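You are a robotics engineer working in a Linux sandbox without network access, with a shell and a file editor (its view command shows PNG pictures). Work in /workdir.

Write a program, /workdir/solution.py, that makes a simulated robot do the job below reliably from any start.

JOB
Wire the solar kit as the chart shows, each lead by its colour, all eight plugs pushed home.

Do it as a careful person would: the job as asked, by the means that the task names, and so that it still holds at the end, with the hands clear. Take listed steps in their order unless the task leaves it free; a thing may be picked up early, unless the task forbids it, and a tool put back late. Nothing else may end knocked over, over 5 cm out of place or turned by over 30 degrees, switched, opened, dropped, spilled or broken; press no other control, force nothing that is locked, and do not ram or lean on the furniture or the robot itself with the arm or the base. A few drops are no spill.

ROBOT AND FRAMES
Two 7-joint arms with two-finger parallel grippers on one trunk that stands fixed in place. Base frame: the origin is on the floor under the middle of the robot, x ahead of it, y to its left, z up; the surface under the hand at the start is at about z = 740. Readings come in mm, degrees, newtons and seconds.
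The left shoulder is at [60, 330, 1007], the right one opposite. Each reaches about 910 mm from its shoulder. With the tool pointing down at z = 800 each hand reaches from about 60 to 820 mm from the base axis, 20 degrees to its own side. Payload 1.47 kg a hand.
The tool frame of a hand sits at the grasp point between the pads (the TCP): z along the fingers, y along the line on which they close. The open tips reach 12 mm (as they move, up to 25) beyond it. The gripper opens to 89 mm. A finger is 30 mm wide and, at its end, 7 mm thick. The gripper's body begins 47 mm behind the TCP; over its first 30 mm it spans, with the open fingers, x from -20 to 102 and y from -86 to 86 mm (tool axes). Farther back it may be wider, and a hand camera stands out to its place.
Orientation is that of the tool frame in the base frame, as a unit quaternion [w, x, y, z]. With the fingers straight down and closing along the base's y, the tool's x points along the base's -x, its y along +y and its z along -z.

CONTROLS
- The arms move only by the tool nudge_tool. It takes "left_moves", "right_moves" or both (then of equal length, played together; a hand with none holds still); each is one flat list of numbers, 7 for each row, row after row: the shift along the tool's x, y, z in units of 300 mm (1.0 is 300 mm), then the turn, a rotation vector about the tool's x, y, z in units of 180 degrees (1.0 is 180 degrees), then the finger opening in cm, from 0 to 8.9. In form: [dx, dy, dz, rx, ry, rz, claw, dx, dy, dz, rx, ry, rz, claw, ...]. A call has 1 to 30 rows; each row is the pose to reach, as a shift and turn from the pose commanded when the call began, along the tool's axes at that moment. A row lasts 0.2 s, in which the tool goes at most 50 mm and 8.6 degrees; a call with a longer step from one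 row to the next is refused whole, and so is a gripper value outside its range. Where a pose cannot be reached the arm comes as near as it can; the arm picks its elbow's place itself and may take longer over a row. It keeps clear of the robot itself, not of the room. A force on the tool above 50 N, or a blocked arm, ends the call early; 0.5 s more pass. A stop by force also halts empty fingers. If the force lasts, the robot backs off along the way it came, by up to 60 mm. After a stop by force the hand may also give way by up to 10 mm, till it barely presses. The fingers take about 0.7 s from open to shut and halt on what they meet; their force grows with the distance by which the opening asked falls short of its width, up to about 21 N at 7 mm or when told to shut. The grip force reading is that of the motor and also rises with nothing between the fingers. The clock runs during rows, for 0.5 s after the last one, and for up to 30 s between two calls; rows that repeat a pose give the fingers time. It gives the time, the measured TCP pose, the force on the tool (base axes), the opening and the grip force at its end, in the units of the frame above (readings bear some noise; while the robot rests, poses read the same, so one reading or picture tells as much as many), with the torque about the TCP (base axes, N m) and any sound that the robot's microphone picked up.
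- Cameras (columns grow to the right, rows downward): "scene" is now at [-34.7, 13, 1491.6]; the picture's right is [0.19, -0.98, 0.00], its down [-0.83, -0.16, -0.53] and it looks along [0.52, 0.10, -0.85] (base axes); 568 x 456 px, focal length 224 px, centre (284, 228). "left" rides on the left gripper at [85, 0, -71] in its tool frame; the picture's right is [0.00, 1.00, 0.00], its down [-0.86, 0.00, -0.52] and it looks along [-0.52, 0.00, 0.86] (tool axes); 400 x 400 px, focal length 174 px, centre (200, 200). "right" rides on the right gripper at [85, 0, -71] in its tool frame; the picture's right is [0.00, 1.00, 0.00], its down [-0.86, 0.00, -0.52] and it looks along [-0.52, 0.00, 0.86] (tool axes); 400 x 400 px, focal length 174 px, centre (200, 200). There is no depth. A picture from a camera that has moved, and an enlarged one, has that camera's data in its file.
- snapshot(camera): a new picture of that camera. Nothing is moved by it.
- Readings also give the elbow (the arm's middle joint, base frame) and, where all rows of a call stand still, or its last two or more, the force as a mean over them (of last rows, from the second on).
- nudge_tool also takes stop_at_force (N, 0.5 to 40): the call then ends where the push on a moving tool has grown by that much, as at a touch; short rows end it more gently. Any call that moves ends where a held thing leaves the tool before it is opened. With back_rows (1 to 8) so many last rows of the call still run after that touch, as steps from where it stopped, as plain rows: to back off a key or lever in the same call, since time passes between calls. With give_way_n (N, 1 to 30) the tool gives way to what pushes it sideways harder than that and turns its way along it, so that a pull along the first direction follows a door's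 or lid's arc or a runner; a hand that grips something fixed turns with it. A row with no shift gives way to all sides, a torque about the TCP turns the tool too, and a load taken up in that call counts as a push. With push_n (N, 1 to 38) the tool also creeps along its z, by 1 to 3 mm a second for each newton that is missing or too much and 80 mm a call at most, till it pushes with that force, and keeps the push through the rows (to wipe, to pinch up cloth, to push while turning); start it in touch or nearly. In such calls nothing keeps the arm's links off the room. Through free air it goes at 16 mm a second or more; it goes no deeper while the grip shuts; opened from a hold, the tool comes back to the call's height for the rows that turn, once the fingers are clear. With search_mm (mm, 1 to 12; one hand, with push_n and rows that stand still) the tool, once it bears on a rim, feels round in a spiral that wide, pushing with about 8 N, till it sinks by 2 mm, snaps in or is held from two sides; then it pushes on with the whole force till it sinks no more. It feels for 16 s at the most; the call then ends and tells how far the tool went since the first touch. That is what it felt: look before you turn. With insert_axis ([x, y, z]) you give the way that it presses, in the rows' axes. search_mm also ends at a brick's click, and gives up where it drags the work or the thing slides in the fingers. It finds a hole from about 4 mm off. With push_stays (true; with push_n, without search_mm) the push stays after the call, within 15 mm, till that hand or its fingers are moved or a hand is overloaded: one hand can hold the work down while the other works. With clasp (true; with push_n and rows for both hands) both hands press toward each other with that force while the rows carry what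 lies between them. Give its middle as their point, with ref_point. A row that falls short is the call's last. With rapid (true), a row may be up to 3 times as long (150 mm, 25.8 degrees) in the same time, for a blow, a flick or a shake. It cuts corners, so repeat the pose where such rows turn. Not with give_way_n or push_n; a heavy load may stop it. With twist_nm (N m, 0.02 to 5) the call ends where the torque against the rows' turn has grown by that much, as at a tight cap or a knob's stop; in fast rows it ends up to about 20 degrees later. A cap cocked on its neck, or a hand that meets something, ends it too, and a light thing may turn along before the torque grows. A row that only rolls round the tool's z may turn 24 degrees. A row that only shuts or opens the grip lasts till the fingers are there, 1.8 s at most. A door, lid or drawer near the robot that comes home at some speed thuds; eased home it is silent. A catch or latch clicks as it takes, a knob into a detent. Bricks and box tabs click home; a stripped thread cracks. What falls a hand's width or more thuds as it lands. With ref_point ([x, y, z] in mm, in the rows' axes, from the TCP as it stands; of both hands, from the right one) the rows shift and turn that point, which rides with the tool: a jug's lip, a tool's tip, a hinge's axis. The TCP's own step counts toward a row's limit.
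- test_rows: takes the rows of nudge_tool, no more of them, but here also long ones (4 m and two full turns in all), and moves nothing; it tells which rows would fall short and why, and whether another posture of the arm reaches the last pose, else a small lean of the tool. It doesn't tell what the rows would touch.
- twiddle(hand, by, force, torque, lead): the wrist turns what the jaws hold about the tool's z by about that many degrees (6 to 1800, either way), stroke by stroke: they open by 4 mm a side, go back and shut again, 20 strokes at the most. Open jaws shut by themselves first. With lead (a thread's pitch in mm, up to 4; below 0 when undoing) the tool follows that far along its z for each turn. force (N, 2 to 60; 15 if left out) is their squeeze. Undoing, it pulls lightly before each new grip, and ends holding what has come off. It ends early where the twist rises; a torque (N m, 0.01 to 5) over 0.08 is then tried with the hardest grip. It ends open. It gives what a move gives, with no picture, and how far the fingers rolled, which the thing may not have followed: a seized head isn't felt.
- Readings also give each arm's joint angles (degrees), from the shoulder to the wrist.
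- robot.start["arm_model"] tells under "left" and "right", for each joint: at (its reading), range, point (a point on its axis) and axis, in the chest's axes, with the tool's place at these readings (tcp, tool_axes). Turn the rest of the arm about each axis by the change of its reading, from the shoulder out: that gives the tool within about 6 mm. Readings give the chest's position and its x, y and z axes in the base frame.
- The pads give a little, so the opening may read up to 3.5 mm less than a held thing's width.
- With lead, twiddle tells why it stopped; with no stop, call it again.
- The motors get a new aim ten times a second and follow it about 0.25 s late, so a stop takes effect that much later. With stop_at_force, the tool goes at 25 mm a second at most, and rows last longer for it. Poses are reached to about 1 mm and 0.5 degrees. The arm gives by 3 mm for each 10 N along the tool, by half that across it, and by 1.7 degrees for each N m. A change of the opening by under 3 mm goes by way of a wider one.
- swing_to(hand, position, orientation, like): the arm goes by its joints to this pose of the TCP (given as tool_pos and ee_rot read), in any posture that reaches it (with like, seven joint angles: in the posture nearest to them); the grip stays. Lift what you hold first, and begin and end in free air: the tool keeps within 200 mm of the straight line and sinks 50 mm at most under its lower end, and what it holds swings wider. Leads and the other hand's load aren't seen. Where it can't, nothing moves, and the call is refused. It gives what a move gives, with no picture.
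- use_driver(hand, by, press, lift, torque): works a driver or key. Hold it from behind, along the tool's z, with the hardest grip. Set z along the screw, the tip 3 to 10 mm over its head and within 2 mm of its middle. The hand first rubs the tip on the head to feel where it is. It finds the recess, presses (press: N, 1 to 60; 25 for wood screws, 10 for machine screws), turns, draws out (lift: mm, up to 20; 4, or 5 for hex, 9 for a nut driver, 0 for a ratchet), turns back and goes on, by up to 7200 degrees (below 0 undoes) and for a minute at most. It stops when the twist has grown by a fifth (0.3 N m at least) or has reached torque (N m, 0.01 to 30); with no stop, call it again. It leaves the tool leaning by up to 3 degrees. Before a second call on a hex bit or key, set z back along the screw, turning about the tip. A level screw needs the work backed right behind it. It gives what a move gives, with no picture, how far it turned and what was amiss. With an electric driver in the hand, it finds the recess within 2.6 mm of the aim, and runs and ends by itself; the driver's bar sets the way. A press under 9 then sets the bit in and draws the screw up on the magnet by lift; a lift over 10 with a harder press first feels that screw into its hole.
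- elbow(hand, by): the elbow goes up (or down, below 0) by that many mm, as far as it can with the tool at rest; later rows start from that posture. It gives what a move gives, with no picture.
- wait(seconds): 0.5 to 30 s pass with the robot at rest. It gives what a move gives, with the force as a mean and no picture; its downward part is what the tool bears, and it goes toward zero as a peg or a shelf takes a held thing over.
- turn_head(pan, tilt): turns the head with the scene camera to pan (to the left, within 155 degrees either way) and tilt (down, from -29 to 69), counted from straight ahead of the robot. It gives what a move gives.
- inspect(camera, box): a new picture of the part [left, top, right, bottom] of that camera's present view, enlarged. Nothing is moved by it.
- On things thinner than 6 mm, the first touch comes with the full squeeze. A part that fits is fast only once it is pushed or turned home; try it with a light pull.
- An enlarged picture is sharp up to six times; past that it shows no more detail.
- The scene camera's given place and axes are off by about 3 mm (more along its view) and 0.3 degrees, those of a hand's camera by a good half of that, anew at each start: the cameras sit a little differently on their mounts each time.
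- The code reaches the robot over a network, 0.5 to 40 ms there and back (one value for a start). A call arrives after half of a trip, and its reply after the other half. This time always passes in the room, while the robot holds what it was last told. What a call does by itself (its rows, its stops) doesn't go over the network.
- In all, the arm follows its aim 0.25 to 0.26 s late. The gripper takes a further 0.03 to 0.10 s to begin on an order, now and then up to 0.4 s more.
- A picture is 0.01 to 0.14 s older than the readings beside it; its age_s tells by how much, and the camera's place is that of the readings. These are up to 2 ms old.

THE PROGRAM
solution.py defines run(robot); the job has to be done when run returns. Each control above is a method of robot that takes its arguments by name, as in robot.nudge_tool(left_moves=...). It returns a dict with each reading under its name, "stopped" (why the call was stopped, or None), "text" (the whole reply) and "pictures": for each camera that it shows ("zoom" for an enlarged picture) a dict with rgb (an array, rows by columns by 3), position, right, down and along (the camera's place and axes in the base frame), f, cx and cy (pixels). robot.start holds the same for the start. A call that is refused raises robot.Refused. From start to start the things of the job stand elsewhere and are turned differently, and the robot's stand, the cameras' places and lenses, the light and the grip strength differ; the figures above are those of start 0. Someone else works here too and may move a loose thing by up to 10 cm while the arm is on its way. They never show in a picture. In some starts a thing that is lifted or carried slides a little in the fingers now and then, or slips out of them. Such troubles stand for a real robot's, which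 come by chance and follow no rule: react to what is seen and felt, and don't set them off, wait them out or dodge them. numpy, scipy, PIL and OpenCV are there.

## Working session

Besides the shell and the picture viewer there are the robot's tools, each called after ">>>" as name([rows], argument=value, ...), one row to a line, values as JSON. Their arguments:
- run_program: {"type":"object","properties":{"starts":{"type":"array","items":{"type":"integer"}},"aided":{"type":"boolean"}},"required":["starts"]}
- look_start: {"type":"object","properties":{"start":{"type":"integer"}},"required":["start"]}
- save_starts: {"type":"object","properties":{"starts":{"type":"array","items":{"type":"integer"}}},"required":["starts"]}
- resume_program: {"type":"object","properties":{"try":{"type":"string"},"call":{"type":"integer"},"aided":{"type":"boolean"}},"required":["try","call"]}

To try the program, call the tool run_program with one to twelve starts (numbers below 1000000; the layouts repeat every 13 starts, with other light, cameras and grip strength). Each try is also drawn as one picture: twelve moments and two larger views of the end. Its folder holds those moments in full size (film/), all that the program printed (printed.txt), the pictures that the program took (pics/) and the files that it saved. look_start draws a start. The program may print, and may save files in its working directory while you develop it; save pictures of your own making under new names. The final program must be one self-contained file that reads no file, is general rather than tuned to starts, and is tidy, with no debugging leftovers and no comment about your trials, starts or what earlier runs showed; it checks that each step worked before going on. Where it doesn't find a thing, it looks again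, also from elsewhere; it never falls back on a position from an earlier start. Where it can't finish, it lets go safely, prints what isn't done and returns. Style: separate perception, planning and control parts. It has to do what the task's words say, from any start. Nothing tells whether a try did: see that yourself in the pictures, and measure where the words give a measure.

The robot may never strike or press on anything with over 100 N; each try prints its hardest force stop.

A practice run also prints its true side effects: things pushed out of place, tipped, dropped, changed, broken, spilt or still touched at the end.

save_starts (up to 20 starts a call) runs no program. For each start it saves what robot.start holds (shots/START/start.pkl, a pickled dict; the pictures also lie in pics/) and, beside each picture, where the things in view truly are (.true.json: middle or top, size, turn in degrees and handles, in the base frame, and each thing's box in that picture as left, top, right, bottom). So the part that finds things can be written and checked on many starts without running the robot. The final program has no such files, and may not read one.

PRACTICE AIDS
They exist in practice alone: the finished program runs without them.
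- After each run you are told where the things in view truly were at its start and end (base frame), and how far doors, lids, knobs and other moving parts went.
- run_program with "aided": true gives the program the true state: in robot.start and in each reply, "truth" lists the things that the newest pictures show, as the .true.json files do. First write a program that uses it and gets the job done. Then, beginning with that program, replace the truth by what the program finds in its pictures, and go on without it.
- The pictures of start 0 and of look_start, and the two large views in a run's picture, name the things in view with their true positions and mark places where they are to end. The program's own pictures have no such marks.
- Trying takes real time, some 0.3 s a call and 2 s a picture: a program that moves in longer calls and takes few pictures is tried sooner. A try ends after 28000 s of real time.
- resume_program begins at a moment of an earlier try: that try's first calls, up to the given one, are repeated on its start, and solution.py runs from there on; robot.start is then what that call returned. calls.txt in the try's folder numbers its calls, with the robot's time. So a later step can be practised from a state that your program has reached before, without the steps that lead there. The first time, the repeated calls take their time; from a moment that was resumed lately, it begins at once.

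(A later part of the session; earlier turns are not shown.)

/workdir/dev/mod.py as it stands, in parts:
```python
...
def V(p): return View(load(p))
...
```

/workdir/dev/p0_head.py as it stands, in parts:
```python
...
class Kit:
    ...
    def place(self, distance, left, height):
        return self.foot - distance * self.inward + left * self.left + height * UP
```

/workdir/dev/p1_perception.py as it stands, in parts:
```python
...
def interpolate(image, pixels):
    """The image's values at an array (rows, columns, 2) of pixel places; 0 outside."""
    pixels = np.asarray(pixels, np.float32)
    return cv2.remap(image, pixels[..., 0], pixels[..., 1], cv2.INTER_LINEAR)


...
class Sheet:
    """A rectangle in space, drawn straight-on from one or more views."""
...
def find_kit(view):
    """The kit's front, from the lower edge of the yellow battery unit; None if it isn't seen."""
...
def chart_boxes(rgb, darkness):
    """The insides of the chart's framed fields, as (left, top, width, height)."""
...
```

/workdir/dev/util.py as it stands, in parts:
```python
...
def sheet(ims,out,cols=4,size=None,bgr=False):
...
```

```bash
cd /workdir; cat dev/p1_perception.py
```

```text
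# ======================================================================================
# Perception
# ======================================================================================

# Colours of the leads and of what is none, as multiples of the bench mat's colour.
LEAD_TINTS = {"red": (2.3, 0.47, 0.5), "white": (2.95, 1.65, 1.9),
              "blue": (0.75, 0.72, 1.4), "orange": (2.95, 1.05, 0.57)}
OTHER_TINTS = ((0.8, 0.47, 0.6), (0.4, 0.25, 0.3), (0.2, 0.14, 0.16), (2.8, 1.4, 0.25))
MAT, OTHER = len(COLOURS), len(COLOURS) + 1

# Colours of the chart's bars, as multiples of its paper's colour.
BAR_TINTS = {"red": (0.8, 0.2, 0.2), "white": (1.0, 1.0, 1.0),
             "blue": (0.2, 0.4, 0.8), "orange": (1.05, 0.6, 0.2)}

GLYPHS = {"1": ("..#..", "###..", "..#..", "..#..", "..#..", "..#..", "#####"),
          "2": (".###.", "#...#", "...##", "..##.", ".##..", "##...", "#####"),
          "3": (".###.", "#...#", "....#", "..##.", "....#", "#...#", ".###."),
          "A": ("..#..", "..#..", ".#.#.", ".#.#.", ".###.", "#...#", "#...#"),
          "B": ("####.", "#...#", "#...#", "####.", "#...#", "#...#", "####."),
          "C": (".###.", "#...#", "#....", "#....", "#....", "#...#", ".###.")}


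def interpolate(image, pixels):
    """The image's values at an array (rows, columns, 2) of pixel places; 0 outside."""
    pixels = np.asarray(pixels, np.float32)
    return cv2.remap(image, pixels[..., 0], pixels[..., 1], cv2.INTER_LINEAR)


class View:
    """A picture with its camera."""

    def __init__(self, picture):
        self.rgb = np.asarray(picture["rgb"], np.float32)
        self.eye = np.asarray(picture["position"], float)
        self.axes = np.array([picture["right"], picture["down"], picture["along"]], float)
        self.focal = float(picture["f"])
        self.middle = np.array([picture["cx"], picture["cy"]], float) - 0.5
        self.size = np.array(self.rgb.shape[1::-1])

    def project(self, points):
        local = (points - self.eye) @ self.axes.T
        return self.middle + self.focal * local[..., :2] / np.maximum(local[..., 2:], 1.0)

    def rays(self, pixels):
        slope = (np.asarray(pixels, float) - self.middle) / self.focal
        return unit(slope @ self.axes[:2] + self.axes[2])

    def hit(self, pixels, point, normal):
        """Where the rays of these pixels meet a plane."""
        rays = self.rays(pixels)
        return self.eye + rays * ((point - self.eye) @ normal / (rays @ normal))[..., None]

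    def margin(self, points):
        """How many pixels inside the picture's border points lie."""
        pixels = self.project(points)
        return np.minimum(pixels, self.size - 1 - pixels).min(axis=-1)

    def pixels_per_mm(self, point):
        return self.focal / ((point - self.eye) @ self.axes[2])


class Sheet:
    """A rectangle in space, drawn straight-on from one or more views."""

    def __init__(self, views, corner, across, down, size, step):
        self.corner, self.step = corner, step
        self.axes = np.array([across, down])
        columns, rows = np.meshgrid(np.arange(size[0] / step), np.arange(size[1] / step))
        self.points = self.world(np.dstack([columns, rows]))
        self.rgb = np.zeros(self.points.shape, np.float32)
        best = np.zeros(columns.shape)
        for view in views:
            margin = view.margin(self.points)
            better = margin > best
            self.rgb[better] = interpolate(view.rgb, view.project(self.points))[better]
            best = np.maximum(best, margin)

    def world(self, cells):
        return self.corner + self.step * np.asarray(cells, float) @ self.axes

    def cells(self, points):
        return (points - self.corner) @ self.axes.T / self.step

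    def look_up(self, layer, points):
        """The values that a layer of this sheet has at an array of points."""
        cells = np.moveaxis(self.cells(points), -1, 0)
        return ndimage.map_coordinates(layer, cells[::-1], order=0)


# ---- The kit and its chart -----------------------------------------------------------

def yellow_mask(rgb):
    red, green, blue = np.moveaxis(rgb, -1, 0)
    return (red > 0.9 * green) & (green > 0.75 * red) & (blue < 0.5 * green) & (green > 50)


def find_kit(view):
    """The kit's front, from the lower edge of the yellow battery unit; None if it isn't seen."""
    count, blobs, stats, middles = cv2.connectedComponentsWithStats(
        yellow_mask(view.rgb).astype(np.uint8))
    for blob in sorted(range(1, count), key=lambda k: -stats[k, cv2.CC_STAT_AREA]):
        middle = view.hit(middles[blob], (BENCH_Z + 70) * UP, UP)
        side = np.sqrt(stats[blob, cv2.CC_STAT_AREA]) / view.pixels_per_mm(middle)
        if not (250 < np.hypot(*middle[:2]) < 1000 and 110 < side < 260):
            continue
        mask = blobs == blob
        columns = np.flatnonzero(mask.any(axis=0))
        rows = len(mask) - 0.5 - mask[::-1, columns].argmax(axis=0)
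        edge = view.hit(np.column_stack([columns, rows]), BENCH_Z * UP, UP)
        kept = edge
        for tolerance in (12, 6, 3):
            line = cv2.fitLine(kept[:, :2].astype(np.float32), cv2.DIST_L1, 0, 0.01, 0.01).ravel()
            inward = np.array([line[1], -line[0], 0.0])
            kept = edge[np.abs((edge[:, :2] - line[2:]) @ inward[:2]) < tolerance]
            if len(kept) < len(edge) / 2:
                break
        else:
            foot = kept.mean(axis=0)
            return Kit(foot, inward * np.sign(inward @ foot))
    return None


def disc_contrast(sheet):
    """How much darker than its surround, on every side, a socket's disc at each cell is."""
    grey = sheet.rgb.max(axis=2)
    reach = int(1.6 * SOCKET_RADIUS / sheet.step)
    down, across = np.mgrid[-reach:reach + 1, -reach:reach + 1] * sheet.step / SOCKET_RADIUS
    radius, angle = np.hypot(across, down), np.degrees(np.arctan2(across, down))

    def mean(zone):
        return cv2.filter2D(grey, -1, (zone / zone.sum()).astype(np.float32))

    contrasts = []
    for side in (-108, -36, 36, 108):
        sector = np.abs(angle - side) < 36
        disc = mean(sector & (radius > 0.55) & (radius < 0.95))
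        surround = mean(sector & (radius > 1.05) & (radius < 1.45))
        contrasts.append((surround - disc) / (surround + disc + 20))
    return np.min(contrasts, axis=0)


def find_sockets(views, kit):
    """The eight labelled sockets in the kit's front; empty if they aren't all seen."""
    sheet = Sheet(views, kit.place(0, 500, 120), -kit.left, -UP, (1000, 120), 0.5)
    contrast = disc_contrast(sheet)
    on_unit, on_devices = [], []
    for _ in range(len(UNIT_LABELS + DEVICE_LABELS)):
        row, column = np.unravel_index(contrast.argmax(), contrast.shape)
        if contrast[row, column] < 0.15:
            return []
        cv2.circle(contrast, (int(column), int(row)), int(25 / sheet.step), 0, -1)
        position = sheet.world((column, row))
        centres = [disc_centre(view, position, kit.inward) for view in views]
        position = next((centre for centre in centres if centre is not None), position)
        label = Sheet(views, position + 24 * kit.left + 32 * UP, -kit.left, -UP, (48, 22), 0.25)
        group = on_unit if yellow_mask(label.rgb).mean() > 0.3 else on_devices
        group.append((position, last_word(label.rgb, 0.25 * len(label.rgb))))
    sockets = []
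    for group, labels in ((on_unit, UNIT_LABELS), (on_devices, DEVICE_LABELS)):
        names = name_words([word for _, word in group], labels)
        if not names:
            return []
        sockets += [Socket(name, position) for name, (position, _) in zip(names, group)]
    return sorted(sockets, key=lambda socket: -socket.position @ kit.left)


def last_word(rgb, least_height):
    """The ink of the last word in a line of dark print, cut out tightly; None if there is none."""
    grey = rgb[..., :2].mean(axis=2)
    paper = np.percentile(grey, 75)
    ink = np.clip((paper - grey) / max(paper - np.percentile(grey, 2), 1.0), 0, 1)
    marks, _ = ndimage.label(ink > 0.5)
    letters = [(rows, columns) for rows, columns in ndimage.find_objects(marks)
               if rows.stop - rows.start >= least_height and rows.start > 0
               and columns.start > 0 and columns.stop < ink.shape[1]]
    if not letters:
        return None
    letters.sort(key=lambda letter: -letter[1].stop)
    rows, columns = letters[0]
    first = columns.start
    for _, letter in letters[1:]:
        if first - letter.stop > 0.33 * (rows.stop - rows.start):
            break
        first = min(first, letter.start)
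    return ink[rows, first:columns.stop]


def likeness(word, label):
    """How well a word's ink matches a label: by shape for one letter, by length for a word."""
    is_long = word.shape[1] > 1.7 * word.shape[0]
    if label not in GLYPHS or is_long:
        return float(is_long and label not in GLYPHS)
    glyph = np.array([[mark == "#" for mark in row] for row in GLYPHS[label]], float)
    small = cv2.resize(word, glyph.shape[::-1], interpolation=cv2.INTER_AREA)
    return float(np.corrcoef(small.ravel(), glyph.ravel())[0, 1])


def name_words(words, labels):
    """Gives each word one of the labels; empty if they can't be read."""
    if len(words) != len(labels) or any(word is None for word in words):
        return []
    scores = np.nan_to_num([[likeness(word, label) for label in labels] for word in words])
    rows, columns = linear_sum_assignment(scores, maximize=True)
    return [labels[k] for k in columns] if scores[rows, columns].min() > 0.3 else []


def chart_boxes(rgb, darkness):
    """The insides of the chart's framed fields, as (left, top, width, height)."""
    grey = rgb.min(axis=2)
    paper = cv2.blur(cv2.morphologyEx(grey, cv2.MORPH_CLOSE, np.ones((21, 21))), (9, 9))
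    _, _, stats, _ = cv2.connectedComponentsWithStats(
        (grey > darkness * paper).astype(np.uint8), connectivity=4)
    return [(x, y, w, h) for x, y, w, h, area in stats[1:]
            if 0.1 < w / rgb.shape[1] < 0.3 and 1.8 < w / h < 4.5 and area > 0.5 * w * h]


def read_chart(view, kit):
    """The colour that the chart asks for at each label; empty if it can't be read."""
    sheet = Sheet([view], kit.place(-180, 260, 460), -kit.left, -UP, (680, 400), 0.7)
    for darkness in (0.8, 0.88, 0.7):
        boxes = sorted(chart_boxes(sheet.rgb, darkness))
        if len(boxes) == 2 * len(COLOURS):
            break
    else:
        return {}
    sides = [sorted(side, key=lambda box: box[1]) for side in (boxes[:4], boxes[4:])]
    misfits = []
    for (x, y, w, h), (end_x, end_y, _, end_h) in zip(*sides):
        paper = np.percentile(sheet.rgb[y:y + h, x:x + w], 75, axis=(0, 1))
        bar = np.linspace((x + w + 10, y + h / 2), (end_x - 10, end_y + end_h / 2), 40)
        tint = np.median(interpolate(sheet.rgb, bar[None])[0], axis=0) / paper
        misfits.append([np.linalg.norm(tint - BAR_TINTS[colour]) for colour in COLOURS])
    colours = [COLOURS[k] for k in linear_sum_assignment(misfits)[1]]
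    wiring = {}
    for side, labels in zip(sides, (UNIT_LABELS, DEVICE_LABELS)):
        words = [last_word(sheet.rgb[y + 2:y + h - 2, x + 2:x + w - 2], 0.25 * h)
                 for x, y, w, h in side]
        wiring.update(zip(name_words(words, labels), colours))
    return wiring if len(wiring) == 2 * len(COLOURS) else {}


# ---- Outlines fitted to edges --------------------------------------------------------

def edges_near(image, pixels, normals, reach):
    """For each pixel the offset along its normal of the strongest edge, and that edge's strength."""
    offsets = np.arange(-np.ceil(reach) - 1.5, np.ceil(reach) + 2, 0.5)
    profiles = interpolate(image, pixels[:, None] + offsets[:, None] * normals[:, None])
    slopes = ndimage.gaussian_filter1d(np.atleast_3d(profiles), 1.6, axis=1, order=1)
    slopes = 2 * np.linalg.norm(slopes, axis=2)
    peak = 2 + slopes[:, 2:-2].argmax(axis=1)
    before, best, after = (slopes[np.arange(len(peak)), peak + k] for k in (-1, 0, 1))
    shift = 0.5 * (before - after) / np.minimum(before - 2 * best + after, -1e-6)
    return offsets[peak] + 0.5 * np.clip(shift, -1, 1), best


def fit_outline(outline, spread, pictures, reaches, least_edge):
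    """Fits the parameters of an outline to the edges in some (view, image) pairs.

    outline(parameters, view) gives points on it and points just outside it. The parameters start
    at zero and are expected within `spread`; edges are sought within each of `reaches` (mm) in
    turn. Returns the parameters and, for each picture, which points lie on an edge.
    """
    def misses(parameters, targets):
        return [((view.project(outline(parameters, view)[0]) - found) * normals).sum(axis=1) / scale
                for view, found, normals, scale, _ in targets]

    def residuals(parameters, targets):
        weighted = [miss * target[-1] for miss, target in zip(misses(parameters, targets), targets)]
        return np.concatenate(weighted + [0.3 * parameters / spread])

    spread = np.asarray(spread, float)
    parameters = np.zeros(len(spread))
    for reach in reaches:
        targets = []
        for view, image in pictures:
            points, outside = outline(parameters, view)
            pixels, scale = view.project(points), view.pixels_per_mm(points.mean(axis=0))
            normals = unit(view.project(outside) - pixels)
            offsets, strengths = edges_near(image, pixels, normals, reach * scale)
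            usable = (strengths > least_edge) & (view.margin(points) > reach * scale + 3)
            targets.append((view, pixels + offsets[:, None] * normals, normals, scale, usable))
        parameters = least_squares(residuals, parameters, loss="cauchy", f_scale=reach / 5,
                                   args=(targets,), max_nfev=20).x
    on_edge = [target[-1] & (np.abs(miss) < max(0.4, 0.6 / target[3]))
               for miss, target in zip(misses(parameters, targets), targets)]
    return parameters, on_edge


def disc_centre(view, guess, inward):
    """The centre of an empty socket near the guess, in the guess's plane; None if unclear."""
    plane = np.array([left_of(inward), UP])
    angles = np.radians(np.arange(0, 360, 10))
    rim = SOCKET_RADIUS * np.column_stack([np.cos(angles), np.sin(angles)]) @ plane

    def outline(parameters, _):
        centre = guess + parameters[:2] @ plane
        points = centre + rim * (1 + parameters[2])
        return points, points + 0.01 * rim

    if view.margin(guess + 1.5 * rim).min() < 0:
        return None
    parameters, (on_edge,) = fit_outline(outline, (3, 3, 0.1), [(view, view.rgb)], (1.5, 1.0), 4)
    return guess + parameters[:2] @ plane if on_edge.mean() > 0.6 else None


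def triangulate_socket(views, guess, inward):
    """A socket's place from two or more views; None if they don't agree on one."""
    rays = []
    for view in views:
        sheet = Sheet([view], guess + 32 * (left_of(inward) + UP), -left_of(inward), -UP,
                      (64, 64), 0.5)
        contrast = disc_contrast(sheet) * (np.linalg.norm(sheet.points - guess, axis=2) < 18)
        if contrast.max() > 0.15:
            centre = disc_centre(view, sheet.points.reshape(-1, 3)[contrast.argmax()], inward)
            if centre is not None:
                rays.append((view.eye, unit(centre - view.eye)))
    if len(rays) < 2:
        return None
    across = [np.eye(3) - np.outer(ray, ray) for _, ray in rays]
    point = np.linalg.solve(sum(across), sum(m @ eye for m, (eye, _) in zip(across, rays)))
    miss = max(np.linalg.norm(m @ (point - eye)) for m, (eye, _) in zip(across, rays))
    return point if miss < 1.2 and np.linalg.norm(point - guess) < 25 else None


# Which of a plug's outline points belong to its front rim, its flanks and its rear.
RIM, FLANKS, REAR = slice(0, 15), slice(15, 31), slice(31, 49)


def plug_outline(plug, view):
    """Points on the outline of a plug seen from behind, and points just outside it."""
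    side = unit(np.cross(plug.axis, view.eye - plug.centre))
    top = np.cross(side, plug.axis)

    def arc(along, degrees):
        angles = np.radians(degrees)[:, None]
        spokes = np.cos(angles) * top + np.sin(angles) * side
        return plug.at(along) + PLUG_RADIUS * spokes, np.cos(angles) * -top + np.sin(angles) * side

    def lines(start, end, radii, count):
        spine = np.linspace(plug.at(start), plug.at(end), count)
        width = np.linspace(*radii, count)[:, None]
        return [(spine + sign * width * side, np.tile(sign * side, (count, 1))) for sign in (1, -1)]

    parts = [arc(PLUG_FRONT - 0.4, np.linspace(-63, 63, 15))]
    parts += lines(PLUG_REAR + 2, PLUG_FRONT - 2, (PLUG_RADIUS, PLUG_RADIUS), 8)
    parts += [arc(PLUG_REAR + 0.4, sign * np.linspace(105, 141, 5)) for sign in (1, -1)]
    parts += lines(PLUG_REAR - 6, PLUG_TAIL + 0.5, (3.3, SLEEVE_RADII[1]), 4)
    points, outward = (np.vstack(part) for part in zip(*parts))
    # Seen from behind, a rim is an ellipse: its normals lie nearer to the plug's axis.
    sight = unit(plug.centre - view.eye)
    ahead = unit(plug.axis - (plug.axis @ sight) * sight)
    squash = max(abs(plug.axis @ sight), 0.2)
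    outward = np.outer(outward @ side, side) - np.outer(outward @ top, ahead) / squash
    return points, points + 0.01 * outward


def shifted(plug, ahead=0.0, left=0.0, up=0.0, yaw=0.0, pitch=0.0):
    """The plug moved along its own directions and turned about its middle."""
    side = left_of(plug.axis)
    axis = unit(plug.axis + np.radians(yaw) * side + np.radians(pitch) * UP)
    return Plug(plug.colour, plug.at(ahead) + left * side + up * UP, axis)


def fit_plug(plug, pictures, freedoms, reaches, least_edge=3):
    """Fits a plug, free in the named ways of `shifted`, each within the given spread.

    Returns the fitted plug and the least share of its front rim, flanks and rear found on edges.
    """
    def moved(parameters):
        return shifted(plug, **dict(zip(freedoms, parameters)))

    parameters, on_edge = fit_outline(lambda p, view: plug_outline(moved(p), view),
                                      list(freedoms.values()), pictures, reaches, least_edge)
    shares = [min(found[part].mean() for found in on_edge) for part in (RIM, FLANKS, REAR)]
    return moved(parameters), shares


def mat_colour(rgb):
    red, green, blue = np.moveaxis(rgb, -1, 0)
    mat = rgb[(green > 1.3 * red) & (green > 1.03 * blue) & (green < 1.7 * blue) & (green > 35)]
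    if len(mat) < 100:
        raise Setback("the bench isn't in the picture")
    return np.median(mat, axis=0)


def lead_signal(view, colour):
    """An image that is zero on the mat, lit or shaded, and bright on a lead of this colour."""
    red, green, blue = np.moveaxis(view.rgb / mat_colour(view.rgb), -1, 0)
    return 100 * (blue - green if colour == "blue" else 0.5 * (red - green))


def measure_lying_plug(guess, views):
    """The exact pose of a plug on the bench; two views also give its height and pitch."""
    freedoms = {"ahead": 5, "left": 5, "yaw": 10}
    if len(views) > 1:
        freedoms.update(up=5, pitch=2)
    pictures = [(view, lead_signal(view, guess.colour)) for view in views]
    plug, (rim, flanks, _) = fit_plug(guess, pictures, freedoms, (3.0, 2.0, 1.0, 1.0), 2)
    return plug if rim > 0.45 and flanks > 0.45 else None


# ---- The bench -----------------------------------------------------------------------

def classify(rgb):
    """Each pixel's class: an index into COLOURS, MAT or OTHER."""
    def features(tints):
        red, green, blue = np.moveaxis(np.log(np.asarray(tints, np.float32) + 0.05), -1, 0)
        return np.stack([red - green, blue - green, 0.25 * (red + green + blue)], axis=-1)

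    samples = [(MAT, np.full(3, light)) for light in (0.4, 0.6, 0.8, 1.0, 1.3)]
    samples += [(OTHER, tint) for tint in OTHER_TINTS]
    for index, colour in enumerate(COLOURS):
        tint = np.array(LEAD_TINTS[colour])
        samples += [(index, light * tint) for light in (0.6, 0.8, 1.0, 1.25)]
        samples.append((index, 0.7 * tint + 0.2))
    classes, tints = zip(*samples)
    known = features(tints)
    nearness = features(rgb / mat_colour(rgb)) @ known.T - 0.5 * (known ** 2).sum(axis=1)
    return np.array(classes, np.uint8)[nearness.argmax(axis=-1)]


def zone(ahead, left, step=2.0):
    """A grid of (ahead, left) offsets that fills a rectangle."""
    spans = [np.linspace(low, high, int((high - low) / step) + 1) for low, high in (ahead, left)]
    return np.dstack(np.meshgrid(*spans)).reshape(-1, 2)


class Bench(Sheet):
    """The bench seen from above, with the class of each square millimetre."""

    def __init__(self, views, corner, inward, size):
        super().__init__(views, at_height(corner, BENCH_Z + PLUG_RADIUS - 1),
                         -left_of(inward), -inward, size, 1.0)
        self.classes = classify(self.rgb)

    def layer(self, colour):
        return (self.classes == COLOURS.index(colour)).astype(np.float32)

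    def cover(self, layer, centres, yaws, offsets):
        """The mean of a layer over a zone laid at each centre with each yaw."""
        ahead = np.array([heading(yaw) for yaw in yaws])
        turned = offsets[:, :1, None] * ahead + offsets[:, 1:, None] * left_of(ahead)
        return self.look_up(layer, centres[:, None, None] + turned).mean(axis=1)

    def plugs(self, colour, ignored=()):
        """The plugs of a colour that lie on the bench, the clearest first."""
        own = self.layer(colour)
        thick = cv2.blur(own, (9, 9)) > 0.55
        thick[1::2], thick[:, 1::2] = False, False
        centres = self.points[thick]
        for point in ignored:
            centres = centres[np.linalg.norm((centres - point)[:, :2], axis=1) > 22]
        if not len(centres):
            return []
        yaws = np.arange(-180, 180, 7.5)
        beside = zone((-14, 20), (9, 12), 3)
        body = self.cover(own, centres, yaws, zone((-14, 16), (-4.5, 4.5), 3))
        scores = (body - self.cover(own, centres, yaws, np.vstack([beside, beside * (1, -1)]))
                  + 0.3 * self.cover(own, centres, yaws, zone((-28, -19), (-1, 1)))
                  - 0.3 * self.cover(own, centres, yaws, zone((23, 31), (-3, 3))))
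        scores[body < 0.6] = 0
        plugs = []
        while scores.max() > 0.7 and len(plugs) < 2:
            index, turn = np.unravel_index(scores.argmax(), scores.shape)
            centre = at_height(centres[index], BENCH_Z + PLUG_RADIUS)
            plugs.append(Plug(colour, centre, heading(yaws[turn])))
            along, aside = ((centres - centre) @ axis for axis in (plugs[-1].axis,
                                                                   left_of(plugs[-1].axis)))
            scores[(np.abs(along) < 26) & (np.abs(aside) < 10)] = 0
        return plugs

    def follow_cable(self, plug, length, stride=5.0):
        """Points along a plug's cable, a stride apart, as far as it can be followed."""
        own = cv2.GaussianBlur(self.layer(plug.colour), (0, 0), 1.0)
        turns = np.arange(-36, 37, 4.0)
        path, yaw, unseen = [plug.at(PLUG_TAIL)], yaw_of(-plug.axis), 0
        while len(path) * stride <= length and unseen < 4:
            seen = self.cover(own, path[-1][None], yaw + turns, zone((3, 13), (0, 0)))[0]
            best = (seen - 0.003 * np.abs(turns)).argmax()
            unseen = 0 if seen[best] > 0.25 else unseen + 1
            yaw += 0 if unseen else turns[best]
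            path.append(path[-1] + stride * heading(yaw))
        return np.array(path[:len(path) - unseen])
```

```bash
cd /workdir; cat dev/util.py dev/lib.py dev/mod.py dev/t1.py; cat solution.py
```

```text
import json,cv2,numpy as np,glob
def load(p):
    p=p.replace('.png','').replace('.json','')
    d=json.load(open(p+'.json'))
    d={k:(np.array(v,float) if isinstance(v,list) else v) for k,v in d.items()}
    d['rgb']=cv2.imread(p+'.png')[:,:,::-1].copy()
    return d
def ray(c,u,v):
    d=c['along']+(u-c['cx'])/c['f']*c['right']+(v-c['cy'])/c['f']*c['down']
    return d/np.linalg.norm(d)
def onz(c,u,v,z):
    d=ray(c,u,v); return c['position']+d*(z-c['position'][2])/d[2]
def onx(c,u,v,x):
    d=ray(c,u,v); return c['position']+d*(x-c['position'][0])/d[0]
def proj(c,p):
    q=np.asarray(p,float)-c['position']; z=q@c['along']
    return np.stack([c['cx']+c['f']*(q@c['right'])/z,c['cy']+c['f']*(q@c['down'])/z],-1)
def tri(obs):
    A=np.zeros((3,3));b=np.zeros(3)
    for c,u,v in obs:
        d=ray(c,u,v);M=np.eye(3)-np.outer(d,d);A+=M;b+=M@c['position']
    p=np.linalg.solve(A,b)
    return p,[np.linalg.norm(np.cross(p-c['position'],ray(c,u,v))) for c,u,v in obs]
def sheet(ims,out,cols=4,size=None,bgr=False):
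    ims=[cv2.imread(i) if isinstance(i,str) else (i if bgr else i[:,:,::-1]) for i in ims]
    if size: ims=[cv2.resize(i,(int(i.shape[1]*size/i.shape[0]),size),interpolation=cv2.INTER_AREA) for i in ims]
    H=max(i.shape[0] for i in ims);W=max(i.shape[1] for i in ims)
    rows=-(-len(ims)//cols)
    g=np.zeros((rows*H,cols*W,3),np.uint8)
    for k,i in enumerate(ims):
        r,c=divmod(k,cols); g[r*H:r*H+i.shape[0],c*W:c*W+i.shape[1]]=i
    cv2.imwrite(out,g)
import numpy as np, cv2
from scipy.spatial.transform import Rotation as Rot
np.set_printoptions(precision=2,suppress=True,linewidth=200)
def quat_R(q): return Rot.from_quat([q[1],q[2],q[3],q[0]]).as_matrix()
def R_quat(R):
    q=Rot.from_matrix(R).as_quat(); return [float(q[3]),float(q[0]),float(q[1]),float(q[2])]
DOWN=np.diag([-1.,1,-1])
def tool(yaw,tilt):
    return Rot.from_euler('z',yaw,degrees=True).as_matrix()@Rot.from_euler('y',-tilt,degrees=True).as_matrix()@DOWN
class Arm:
    def __init__(s,robot,hand,st):
        s.robot=robot;s.h=hand;s.st=st;s.grip=st['r'][hand+'_width']/10;s.sync()
    def sync(s): s.cp,s.cR=s.p,s.R
    @property
    def p(s): return np.array(s.st['r'][s.h+'_tool_pos'],float)
    @property
    def R(s): return quat_R(s.st['r'][s.h+'_ee_rot'])
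    @property
    def F(s): return np.array(s.st['r'][s.h+'_ft_force'],float)
    @property
    def w(s): return s.st['r'][s.h+'_width']
    def rows(s,p,R,grip,step=40,turn=7,hold=0):
        p0,R0=s.cp,s.cR
        d=R0.T@(np.asarray(p,float)-p0); rv=Rot.from_matrix(R0.T@R).as_rotvec(degrees=True)
        n=max(1,int(np.ceil(max(np.linalg.norm(d)/step,np.linalg.norm(rv)/turn))))
        out=[]
        for k in list(range(1,n+1))+[n]*hold:
            out+=list(d*k/n/300)+list(rv*k/n/180)+[grip]
        return [float(x) for x in out]
    def move(s,p=None,R=None,grip=None,step=40,turn=7,hold=0,**kw):
        p=s.cp if p is None else np.array(p,float); R=s.cR if R is None else R
        if grip is not None: s.grip=grip
        r=s.robot.nudge_tool(**{s.h+'_moves':s.rows(p,R,min(s.grip,8.9),step,turn,hold)},**kw)
        s.st['r']=r
        s.cp,s.cR=p,R
        if r['stopped'] or 'out of reach' in r['text'] or 'push_n' in kw: s.sync()
        print(s.h,'t',r['clock'],'goal',np.asarray(p),'err',s.p-p,'ang %.1f'%np.degrees(Rot.from_matrix(R.T@s.R).magnitude()),'F',s.F,'T',r[s.h+'_ft_torque'],'w',s.w,r[s.h+'_grasp_force'],'stop',r['stopped'],'J',np.round(r[s.h+'_joint angles']).astype(int))
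        extra=[l for l in r['text'].split('\n') if not l.startswith(('left_','right_','clock','chest','head')) and 'joints allow' not in l]
        if extra: print('   ',extra)
        return r
    def wait(s,t=0.5):
        r=s.robot.wait(seconds=t);s.st['r']=r
        print('   wait err',s.p-s.cp,'rot',Rot.from_matrix(s.R@s.cR.T).as_rotvec(degrees=True),'F',s.F)
import glob as _g,os as _o
_d=_o.path.dirname(_o.path.abspath(__file__))
for _f in sorted(_g.glob(_d+'/p[0-9]_*.py')): exec(compile(open(_f).read(),_f,'exec'))
from util import load,sheet,glob,json
np.set_printoptions(precision=1,suppress=True,linewidth=200)
def V(p): return View(load(p))
PAL=np.array([(255,0,0),(255,255,255),(0,80,255),(255,160,0),(0,70,40),(60,60,60)],np.uint8)
from mod import *
import time
ims=[]
for s in range(14,26):
    fs=sorted(glob.glob(f'../runs/008_start{s}/pics/*.png'))[3:]
    full,chart,a,b,bench=[V(f) for f in fs]
    t=time.time()
    k0=find_kit(full);kit=find_kit(a)
    kit.sockets=find_sockets([a,b],kit)
    w=read_chart(chart,kit)
    t1=time.time()
    B=Bench([bench],kit.place(0,470,0),kit.inward,(1000,440))
    P=[p for c in COLOURS for p in B.plugs(c)]
    t2=time.time()
    T=[t for t in json.load(open(f'../runs/008_start{s}/truth.json')) if 'plug' in t['name']]
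    err=[]
    for p in P:
        tt=min([x for x in T if x['name'].startswith(p.colour)],key=lambda x:np.linalg.norm(x['centre']-p.centre))
        err.append((*(p.centre-tt['centre'])[:2],yaw_of(p.axis)-tt['yaw']-90))
    err=np.array(err)
    print(s,k0.foot,kit.foot,'%.1f %.1f'%(yaw_of(k0.inward),yaw_of(kit.inward)),''.join(x.label[0] for x in kit.sockets),np.array([x.position[2] for x in kit.sockets]).mean().round(1),np.diff([x.position[1] for x in kit.sockets]).round(),''.join(k[0]+v[0] for k,v in w.items()),len(P),err.mean(0),np.abs(err-err.mean(0)).max(0),'%.1f %.1f'%(t1-t,t2-t1))
    im=PAL[B.classes].copy()
    for p in P:
        c=B.cells(B.follow_cable(p,200)).round().astype(np.int32);cv2.polylines(im,[c],False,(255,0,255),1)
        cv2.line(im,tuple(B.cells(p.centre).astype(int)),tuple(B.cells(p.at(40)).astype(int)),(0,255,255),1)
    ims.append(im)
sheet(ims[:6],'../v.png',2)
import numpy as np, cv2
from scipy.spatial.transform import Rotation as Rot
np.set_printoptions(precision=2,suppress=True,linewidth=200)
def quat_R(q): return Rot.from_quat([q[1],q[2],q[3],q[0]]).as_matrix()
def R_quat(R):
    q=Rot.from_matrix(R).as_quat(); return [float(q[3]),float(q[0]),float(q[1]),float(q[2])]
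DOWN=np.diag([-1.,1,-1])
def tool(yaw,tilt):
    return Rot.from_euler('z',yaw,degrees=True).as_matrix()@Rot.from_euler('y',-tilt,degrees=True).as_matrix()@DOWN
class Arm:
    def __init__(s,robot,hand,st):
        s.robot=robot;s.h=hand;s.st=st;s.grip=st['r'][hand+'_width']/10;s.sync()
    def sync(s): s.cp,s.cR=s.p,s.R
    @property
    def p(s): return np.array(s.st['r'][s.h+'_tool_pos'],float)
    @property
    def R(s): return quat_R(s.st['r'][s.h+'_ee_rot'])
    @property
    def F(s): return np.array(s.st['r'][s.h+'_ft_force'],float)
    @property
    def w(s): return s.st['r'][s.h+'_width']
    def rows(s,p,R,grip,step=40,turn=7,hold=0):
        p0,R0=s.cp,s.cR
        d=R0.T@(np.asarray(p,float)-p0); rv=Rot.from_matrix(R0.T@R).as_rotvec(degrees=True)
        n=max(1,int(np.ceil(max(np.linalg.norm(d)/step,np.linalg.norm(rv)/turn))))
        out=[]
        for k in list(range(1,n+1))+[n]*hold:
            out+=list(d*k/n/300)+list(rv*k/n/180)+[grip]
        return [float(x) for x in out]
    def move(s,p=None,R=None,grip=None,step=40,turn=7,hold=0,**kw):
        p=s.cp if p is None else np.array(p,float); R=s.cR if R is None else R
        if grip is not None: s.grip=grip
        r=s.robot.nudge_tool(**{s.h+'_moves':s.rows(p,R,min(s.grip,8.9),step,turn,hold)},**kw)
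        s.st['r']=r
        s.cp,s.cR=p,R
        if r['stopped'] or 'out of reach' in r['text'] or 'push_n' in kw: s.sync()
        print(s.h,'t',r['clock'],'goal',np.asarray(p),'err',s.p-p,'ang %.1f'%np.degrees(Rot.from_matrix(R.T@s.R).magnitude()),'F',s.F,'T',r[s.h+'_ft_torque'],'w',s.w,r[s.h+'_grasp_force'],'stop',r['stopped'],'J',np.round(r[s.h+'_joint angles']).astype(int))
        extra=[l for l in r['text'].split('\n') if not l.startswith(('left_','right_','clock','chest','head')) and 'joints allow' not in l]
        if extra: print('   ',extra)
        return r
    def wait(s,t=0.5):
        r=s.robot.wait(seconds=t);s.st['r']=r
        print('   wait err',s.p-s.cp,'rot',Rot.from_matrix(s.R@s.cR.T).as_rotvec(degrees=True),'F',s.F)
def proj(c,p):
    q=np.asarray(p,float)-c['position']; z=q@c['along']
    return np.stack([c['cx']+c['f']*(q@c['right'])/z,c['cy']+c['f']*(q@c['down'])/z],-1)
def onz(c,u,v,z):
    d=c['along']+(u-c['cx'])/c['f']*c['right']+(v-c['cy'])/c['f']*c['down']; return c['position']+d*(z-c['position'][2])/d[2]
def zoom(robot,c,pts):
    uv=proj(c,np.array(pts));lo=uv.min(0);hi=uv.max(0)
    return robot.inspect(camera='scene',box=[int(lo[0]),int(lo[1]),int(hi[0])+1,int(hi[1])+1])
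def run(robot):
    st={'r':robot.start}
    print(robot.start['left_joint angles'],robot.start['right_joint angles'])
    like=[55,-60,-45,133,-40,98,-155]
    for h,y in (('left',430),('right',-400)):
        r=robot.swing_to(hand=h,position=[330,y,1020],orientation=[0,0,1,0],like=like);st['r']=r
        print(r['clock'],r[h+'_joint angles'],r[h+'_elbow'])
    L=Arm(robot,'left',st);A=Arm(robot,'right',st)
    robot.turn_head(pan=7,tilt=50)
    r=robot.snapshot(camera='scene');c=r['pictures']['scene']
    im=c['rgb'].astype(float);m=((im[...,0]>1.0*im[...,1]*0.9)&(im[...,1]>0.75*im[...,0])&(im[...,2]<0.45*im[...,1])&(im[...,1]>70)).astype(np.uint8)
    m[330:]=0
    n,lab,s,cen=cv2.connectedComponentsWithStats(m);k=1+np.argmax(s[1:,4])
    U=onz(c,*cen[k],810)+[-25,0,0];print('unit',U);x,y=U[:2]
    zoom(robot,c,[[x+170,y+170,1170],[x+170,y-330,1170],[x+170,y+170,850],[x+170,y-330,850]])
    zoom(robot,c,[[x,y+300,740],[x,y+300,850],[x,y-110,740],[x,y-110,850]])
    zoom(robot,c,[[x,y+40,740],[x,y+40,850],[x,y-370,740],[x,y-370,850]])
    r=zoom(robot,c,[[x,y+430,740],[x-400,y+430,740],[x,y-460,740],[x-400,y-460,740]])
    import json;json.dump(r['truth'],open('truth.json','w'))
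    th=16;co,s=np.cos(np.radians(th)),np.sin(np.radians(th))
    soc={'red':(245,75),'white':(25,-245),'blue':(-25,-315),'orange':(-75,-175)}
    for col in soc:
        P=sorted([t for t in r['truth'] if t['name']==col+' plug'],key=lambda t:-t['centre'][1])
        for t,dy in zip(P,soc[col]):
            yaw=t['yaw']+90;d=np.array([np.cos(np.radians(yaw)),np.sin(np.radians(yaw)),0])
            p=np.array(t['centre'])-11*d+[0,0,22];R=tool(yaw,th)
            for a in (L,A):
                rows=[]
                for q,Q in ((p+[0,0,80],R),(p,R),(p+[0,0,70],R),([x-70,y+dy,835],tool(0,th)),([x-25,y+dy,804],tool(0,th))):
                    rows+=list(a.R.T@(np.array(q)-a.p)/300)+list(Rot.from_matrix(a.R.T@Q).as_rotvec(degrees=True)/180)+[2.4]
                o=robot.test_rows(**{a.h+'_moves':[float(v) for v in rows]})
                print(col,t['centre'],yaw,'sock %.0f %.0f'%(x,y+dy),a.h,repr(o['text']),[k for k in o if k not in ('text','stopped','pictures','truth')])
```

```bash
cd /workdir/dev; cat > t2.py <<'E'
from mod import *
ims=[]
for s in range(14,20):
    fs=sorted(glob.glob(f'../runs/008_start{s}/pics/*.png'))[3:]
    full,chart,a,b,bench=[V(f) for f in fs]
    kit=find_kit(a)
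    sh=Sheet([chart], kit.place(-180, 260, 460), -kit.left, -UP, (680, 400), 0.7)
    im=sh.rgb.clip(0,255).astype(np.uint8).copy()
    for (x,y,w,h) in chart_boxes(sh.rgb,0.8): cv2.rectangle(im,(x,y),(x+w,y+h),(255,0,255),1)
    ims.append(im)
sheet(ims,'../v.png',2,430)
E
python t2.py
```

```text
(no output)
```

View /workdir/v.png

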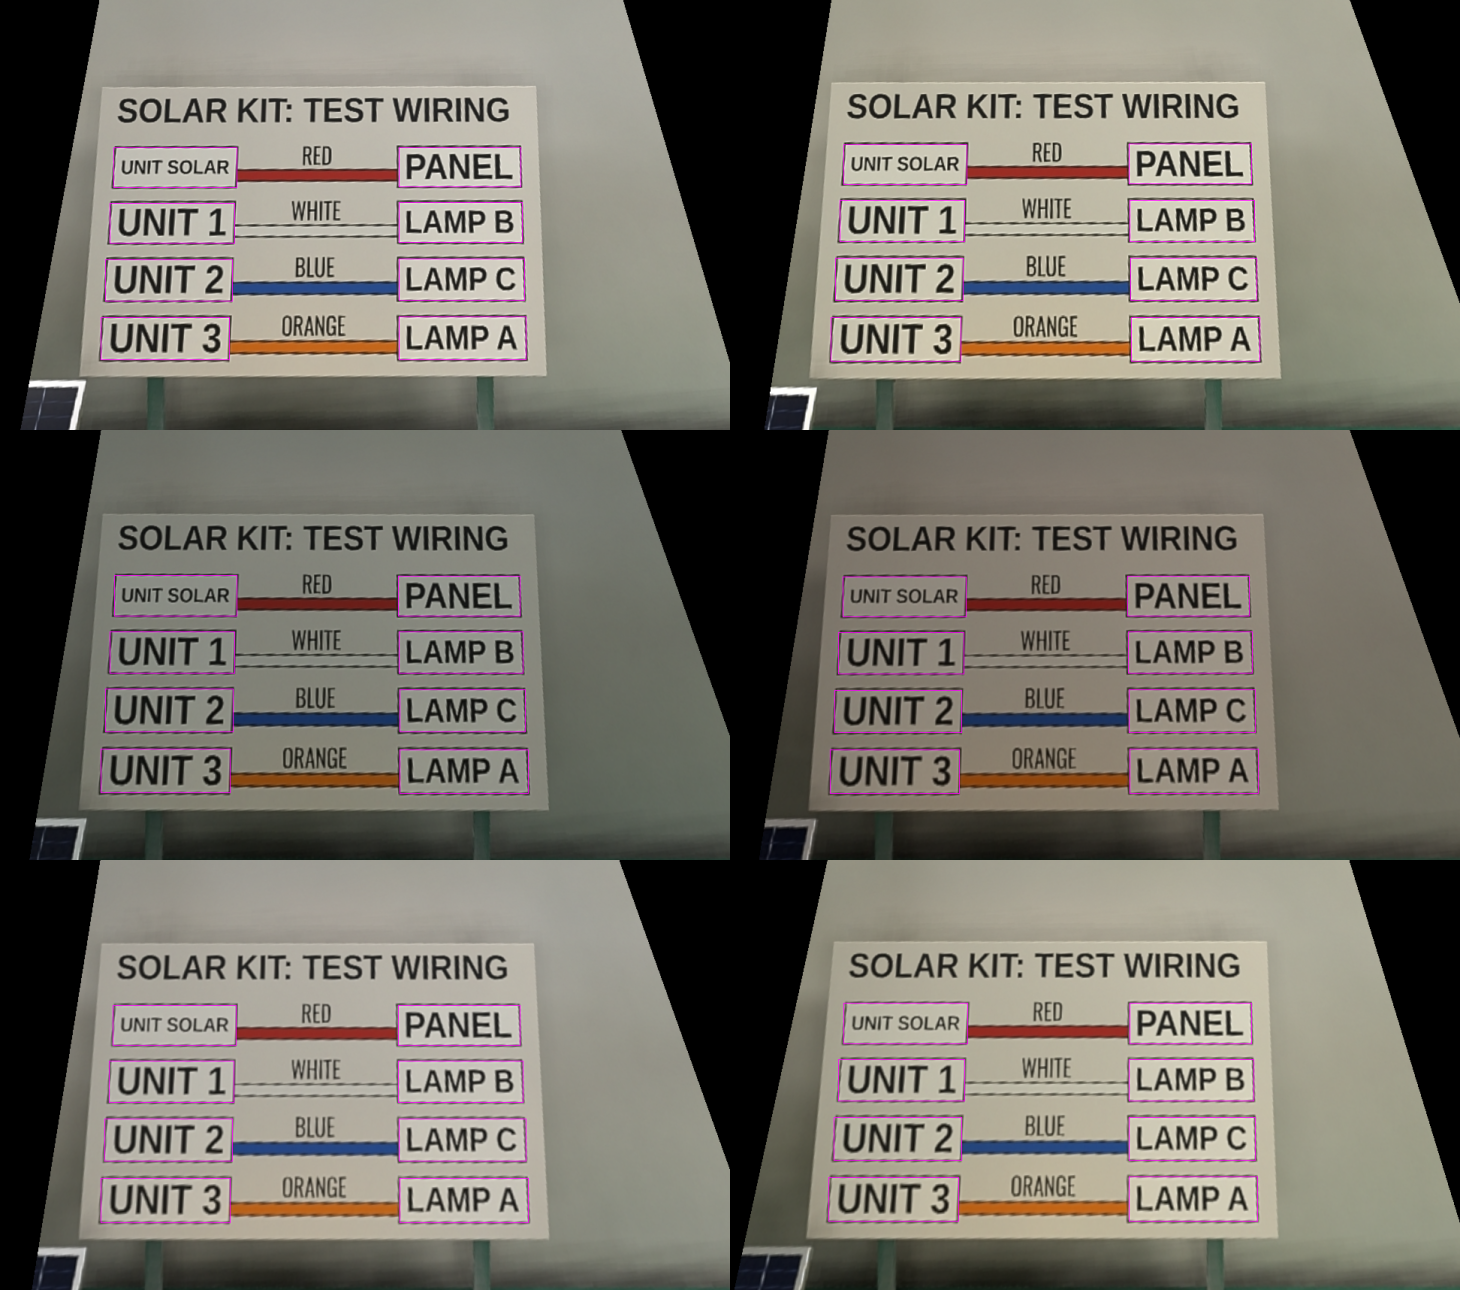

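```bash
cd /workdir/dev; python - <<'E'
s=open('p1_perception.py').read()
old=s[s.index("    for (x, y, w, h), (end_x, end_y, _, end_h) in zip(*sides):"):s.index("        misfits.append([np.linalg.norm(tint")]
new='''    for (x, y, w, h), (end_x, end_y, _, end_h) in zip(*sides):
        paper = np.percentile(sheet.rgb[y:y + h, x:x + w], 75, axis=(0, 1))
        lines = [np.linspace((x + w + 10, y + share * h), (end_x - 10, end_y + share * end_h), 40)
                 for share in np.linspace(0.1, 0.9, 17)]
        tints = np.median(interpolate(sheet.rgb, lines), axis=1) / paper
        tint = tints[(np.ptp(tints, axis=1) + 0.1 * tints.max(axis=1)).argmax()]
'''
open('p1_perception.py','w').write(s.replace(old,new))
E
python t1.py
```

```text
14 [643.3 133.1 740. ] [643.2 131.7 740. ] -0.0 0.1 PS123ABC 778.5 [-170.  -50.  -50.  -50. -100.  -70.  -70.] Sr1w2b3oPrBwCbAo 8 [ 2.8 -2.8  1. ] [2.1 1.6 4. ] 0.4 1.0
15 [539.6  80.2 740. ] [539.4  82.2 740. ] -0.2 -0.0 PS123ABC 778.4 [-171.  -50.  -50.  -50. -101.  -71.  -71.] Sr1w2b3oPrBwCbAo 8 [-1.1 -3.3 -2. ] [2.5 1.5 1. ] 0.4 1.4
16 [535.7  90.2 740. ] [535.2  88.  740. ] -0.4 0.1 PS123ABC 778.3 [-171.  -50.  -50.  -50. -100.  -70.  -70.] Sr1w2b3oPrBwCbAo 8 [-5.1  3.1  0.2] [3.2 1.7 1.3] 0.4 1.2
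17 [540.8  86.1 740. ] [541.4  85.1 740. ] -0.1 -0.1 PS123ABC 777.8 [-171.  -50.  -50.  -50. -100.  -70.  -70.] Sr1w2b3oPrBwCbAo 8 [-0.1  1.1 -0.7] [3.3 1.2 3.7] 0.4 1.4
18 [539.5  82.8 740. ] [540.2  83.5 740. ] 0.1 0.0 PS123ABC 778.6 [-171.  -50.  -50.  -50. -100.  -70.  -70.] Sr1w2b3oPrBwCbAo 8 [-0.5 -0.3  0.4] [2.2 0.8 2.4] 0.4 1.7
19 [535.  133.1 740. ] [535.3 132.5 740. ] -0.2 -0.2 PS123ABC 778.9 [-171.  -50.  -50.  -50. -101.  -71.  -71.] Sr1w2b3oPrBwCbAo 8 [-4.6 -1.9 -0.6] [2.3 1.7 3.6] 0.4 1.9
20 [638.3  84.8 740. ] [638.1  85.8 740. ] 0.2 -0.1 PS123ABC 778.6 [-170.  -50.  -50.  -50. -100.  -70.  -70.] Sr1w2b3oPrBwCbAo 8 [-1.8  1.4 -0.2] [2.8 1.6 3.2] 0.4 1.3
21 [548.3  90.5 740. ] [547.6  91.1 740. ] -0.1 -0.2 PS123ABC 778.0 [-171.  -50.  -50.  -50. -101.  -70.  -70.] Sr1w2b3oPrBwCbAo 8 [ 6.7  6.5 -0.2] [2.3 1.2 2.2] 0.4 1.4
22 [546.5  85.8 740. ] [546.4  84.5 740. ] -0.3 -0.1 PS123ABC 778.2 [-171.  -51.  -50.  -50. -101.  -71.  -71.] Sr1w2b3oPrBwCbAo 8 [ 4.9 -0.  -1.9] [3.6 1.7 3.9] 0.4 1.4
23 [537.   84.8 740. ] [536.8  83.6 740. ] 0.3 0.3 PS123ABC 778.3 [-170.  -50.  -50.  -50. -100.  -70.  -70.] Sr1w2b3oPrBwCbAo 8 [-3.4 -1.   0.2] [2.1 1.3 2.7] 0.4 1.4
24 [543.1  79.8 740. ] [541.5  81.3 740. ] -0.1 0.0 PS123ABC 777.8 [-170.  -50.  -50.  -50. -100.  -70.  -70.] Sr1w2b3oPrBwCbAo 8 [ 0.7 -2.4  0.7] [3.1 1.2 3.7] 0.4 1.2
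25 [539.2  80.3 740. ] [539.1  82.  740. ] 0.2 0.3 PS123ABC 778.1 [-169.  -50.  -50.  -50. -100.  -70.  -70.] Sr1w2b3oPrBwCbAo 8 [-0.4 -3.  -1. ] [2.7 1.5 2. ] 0.4 1.5
```

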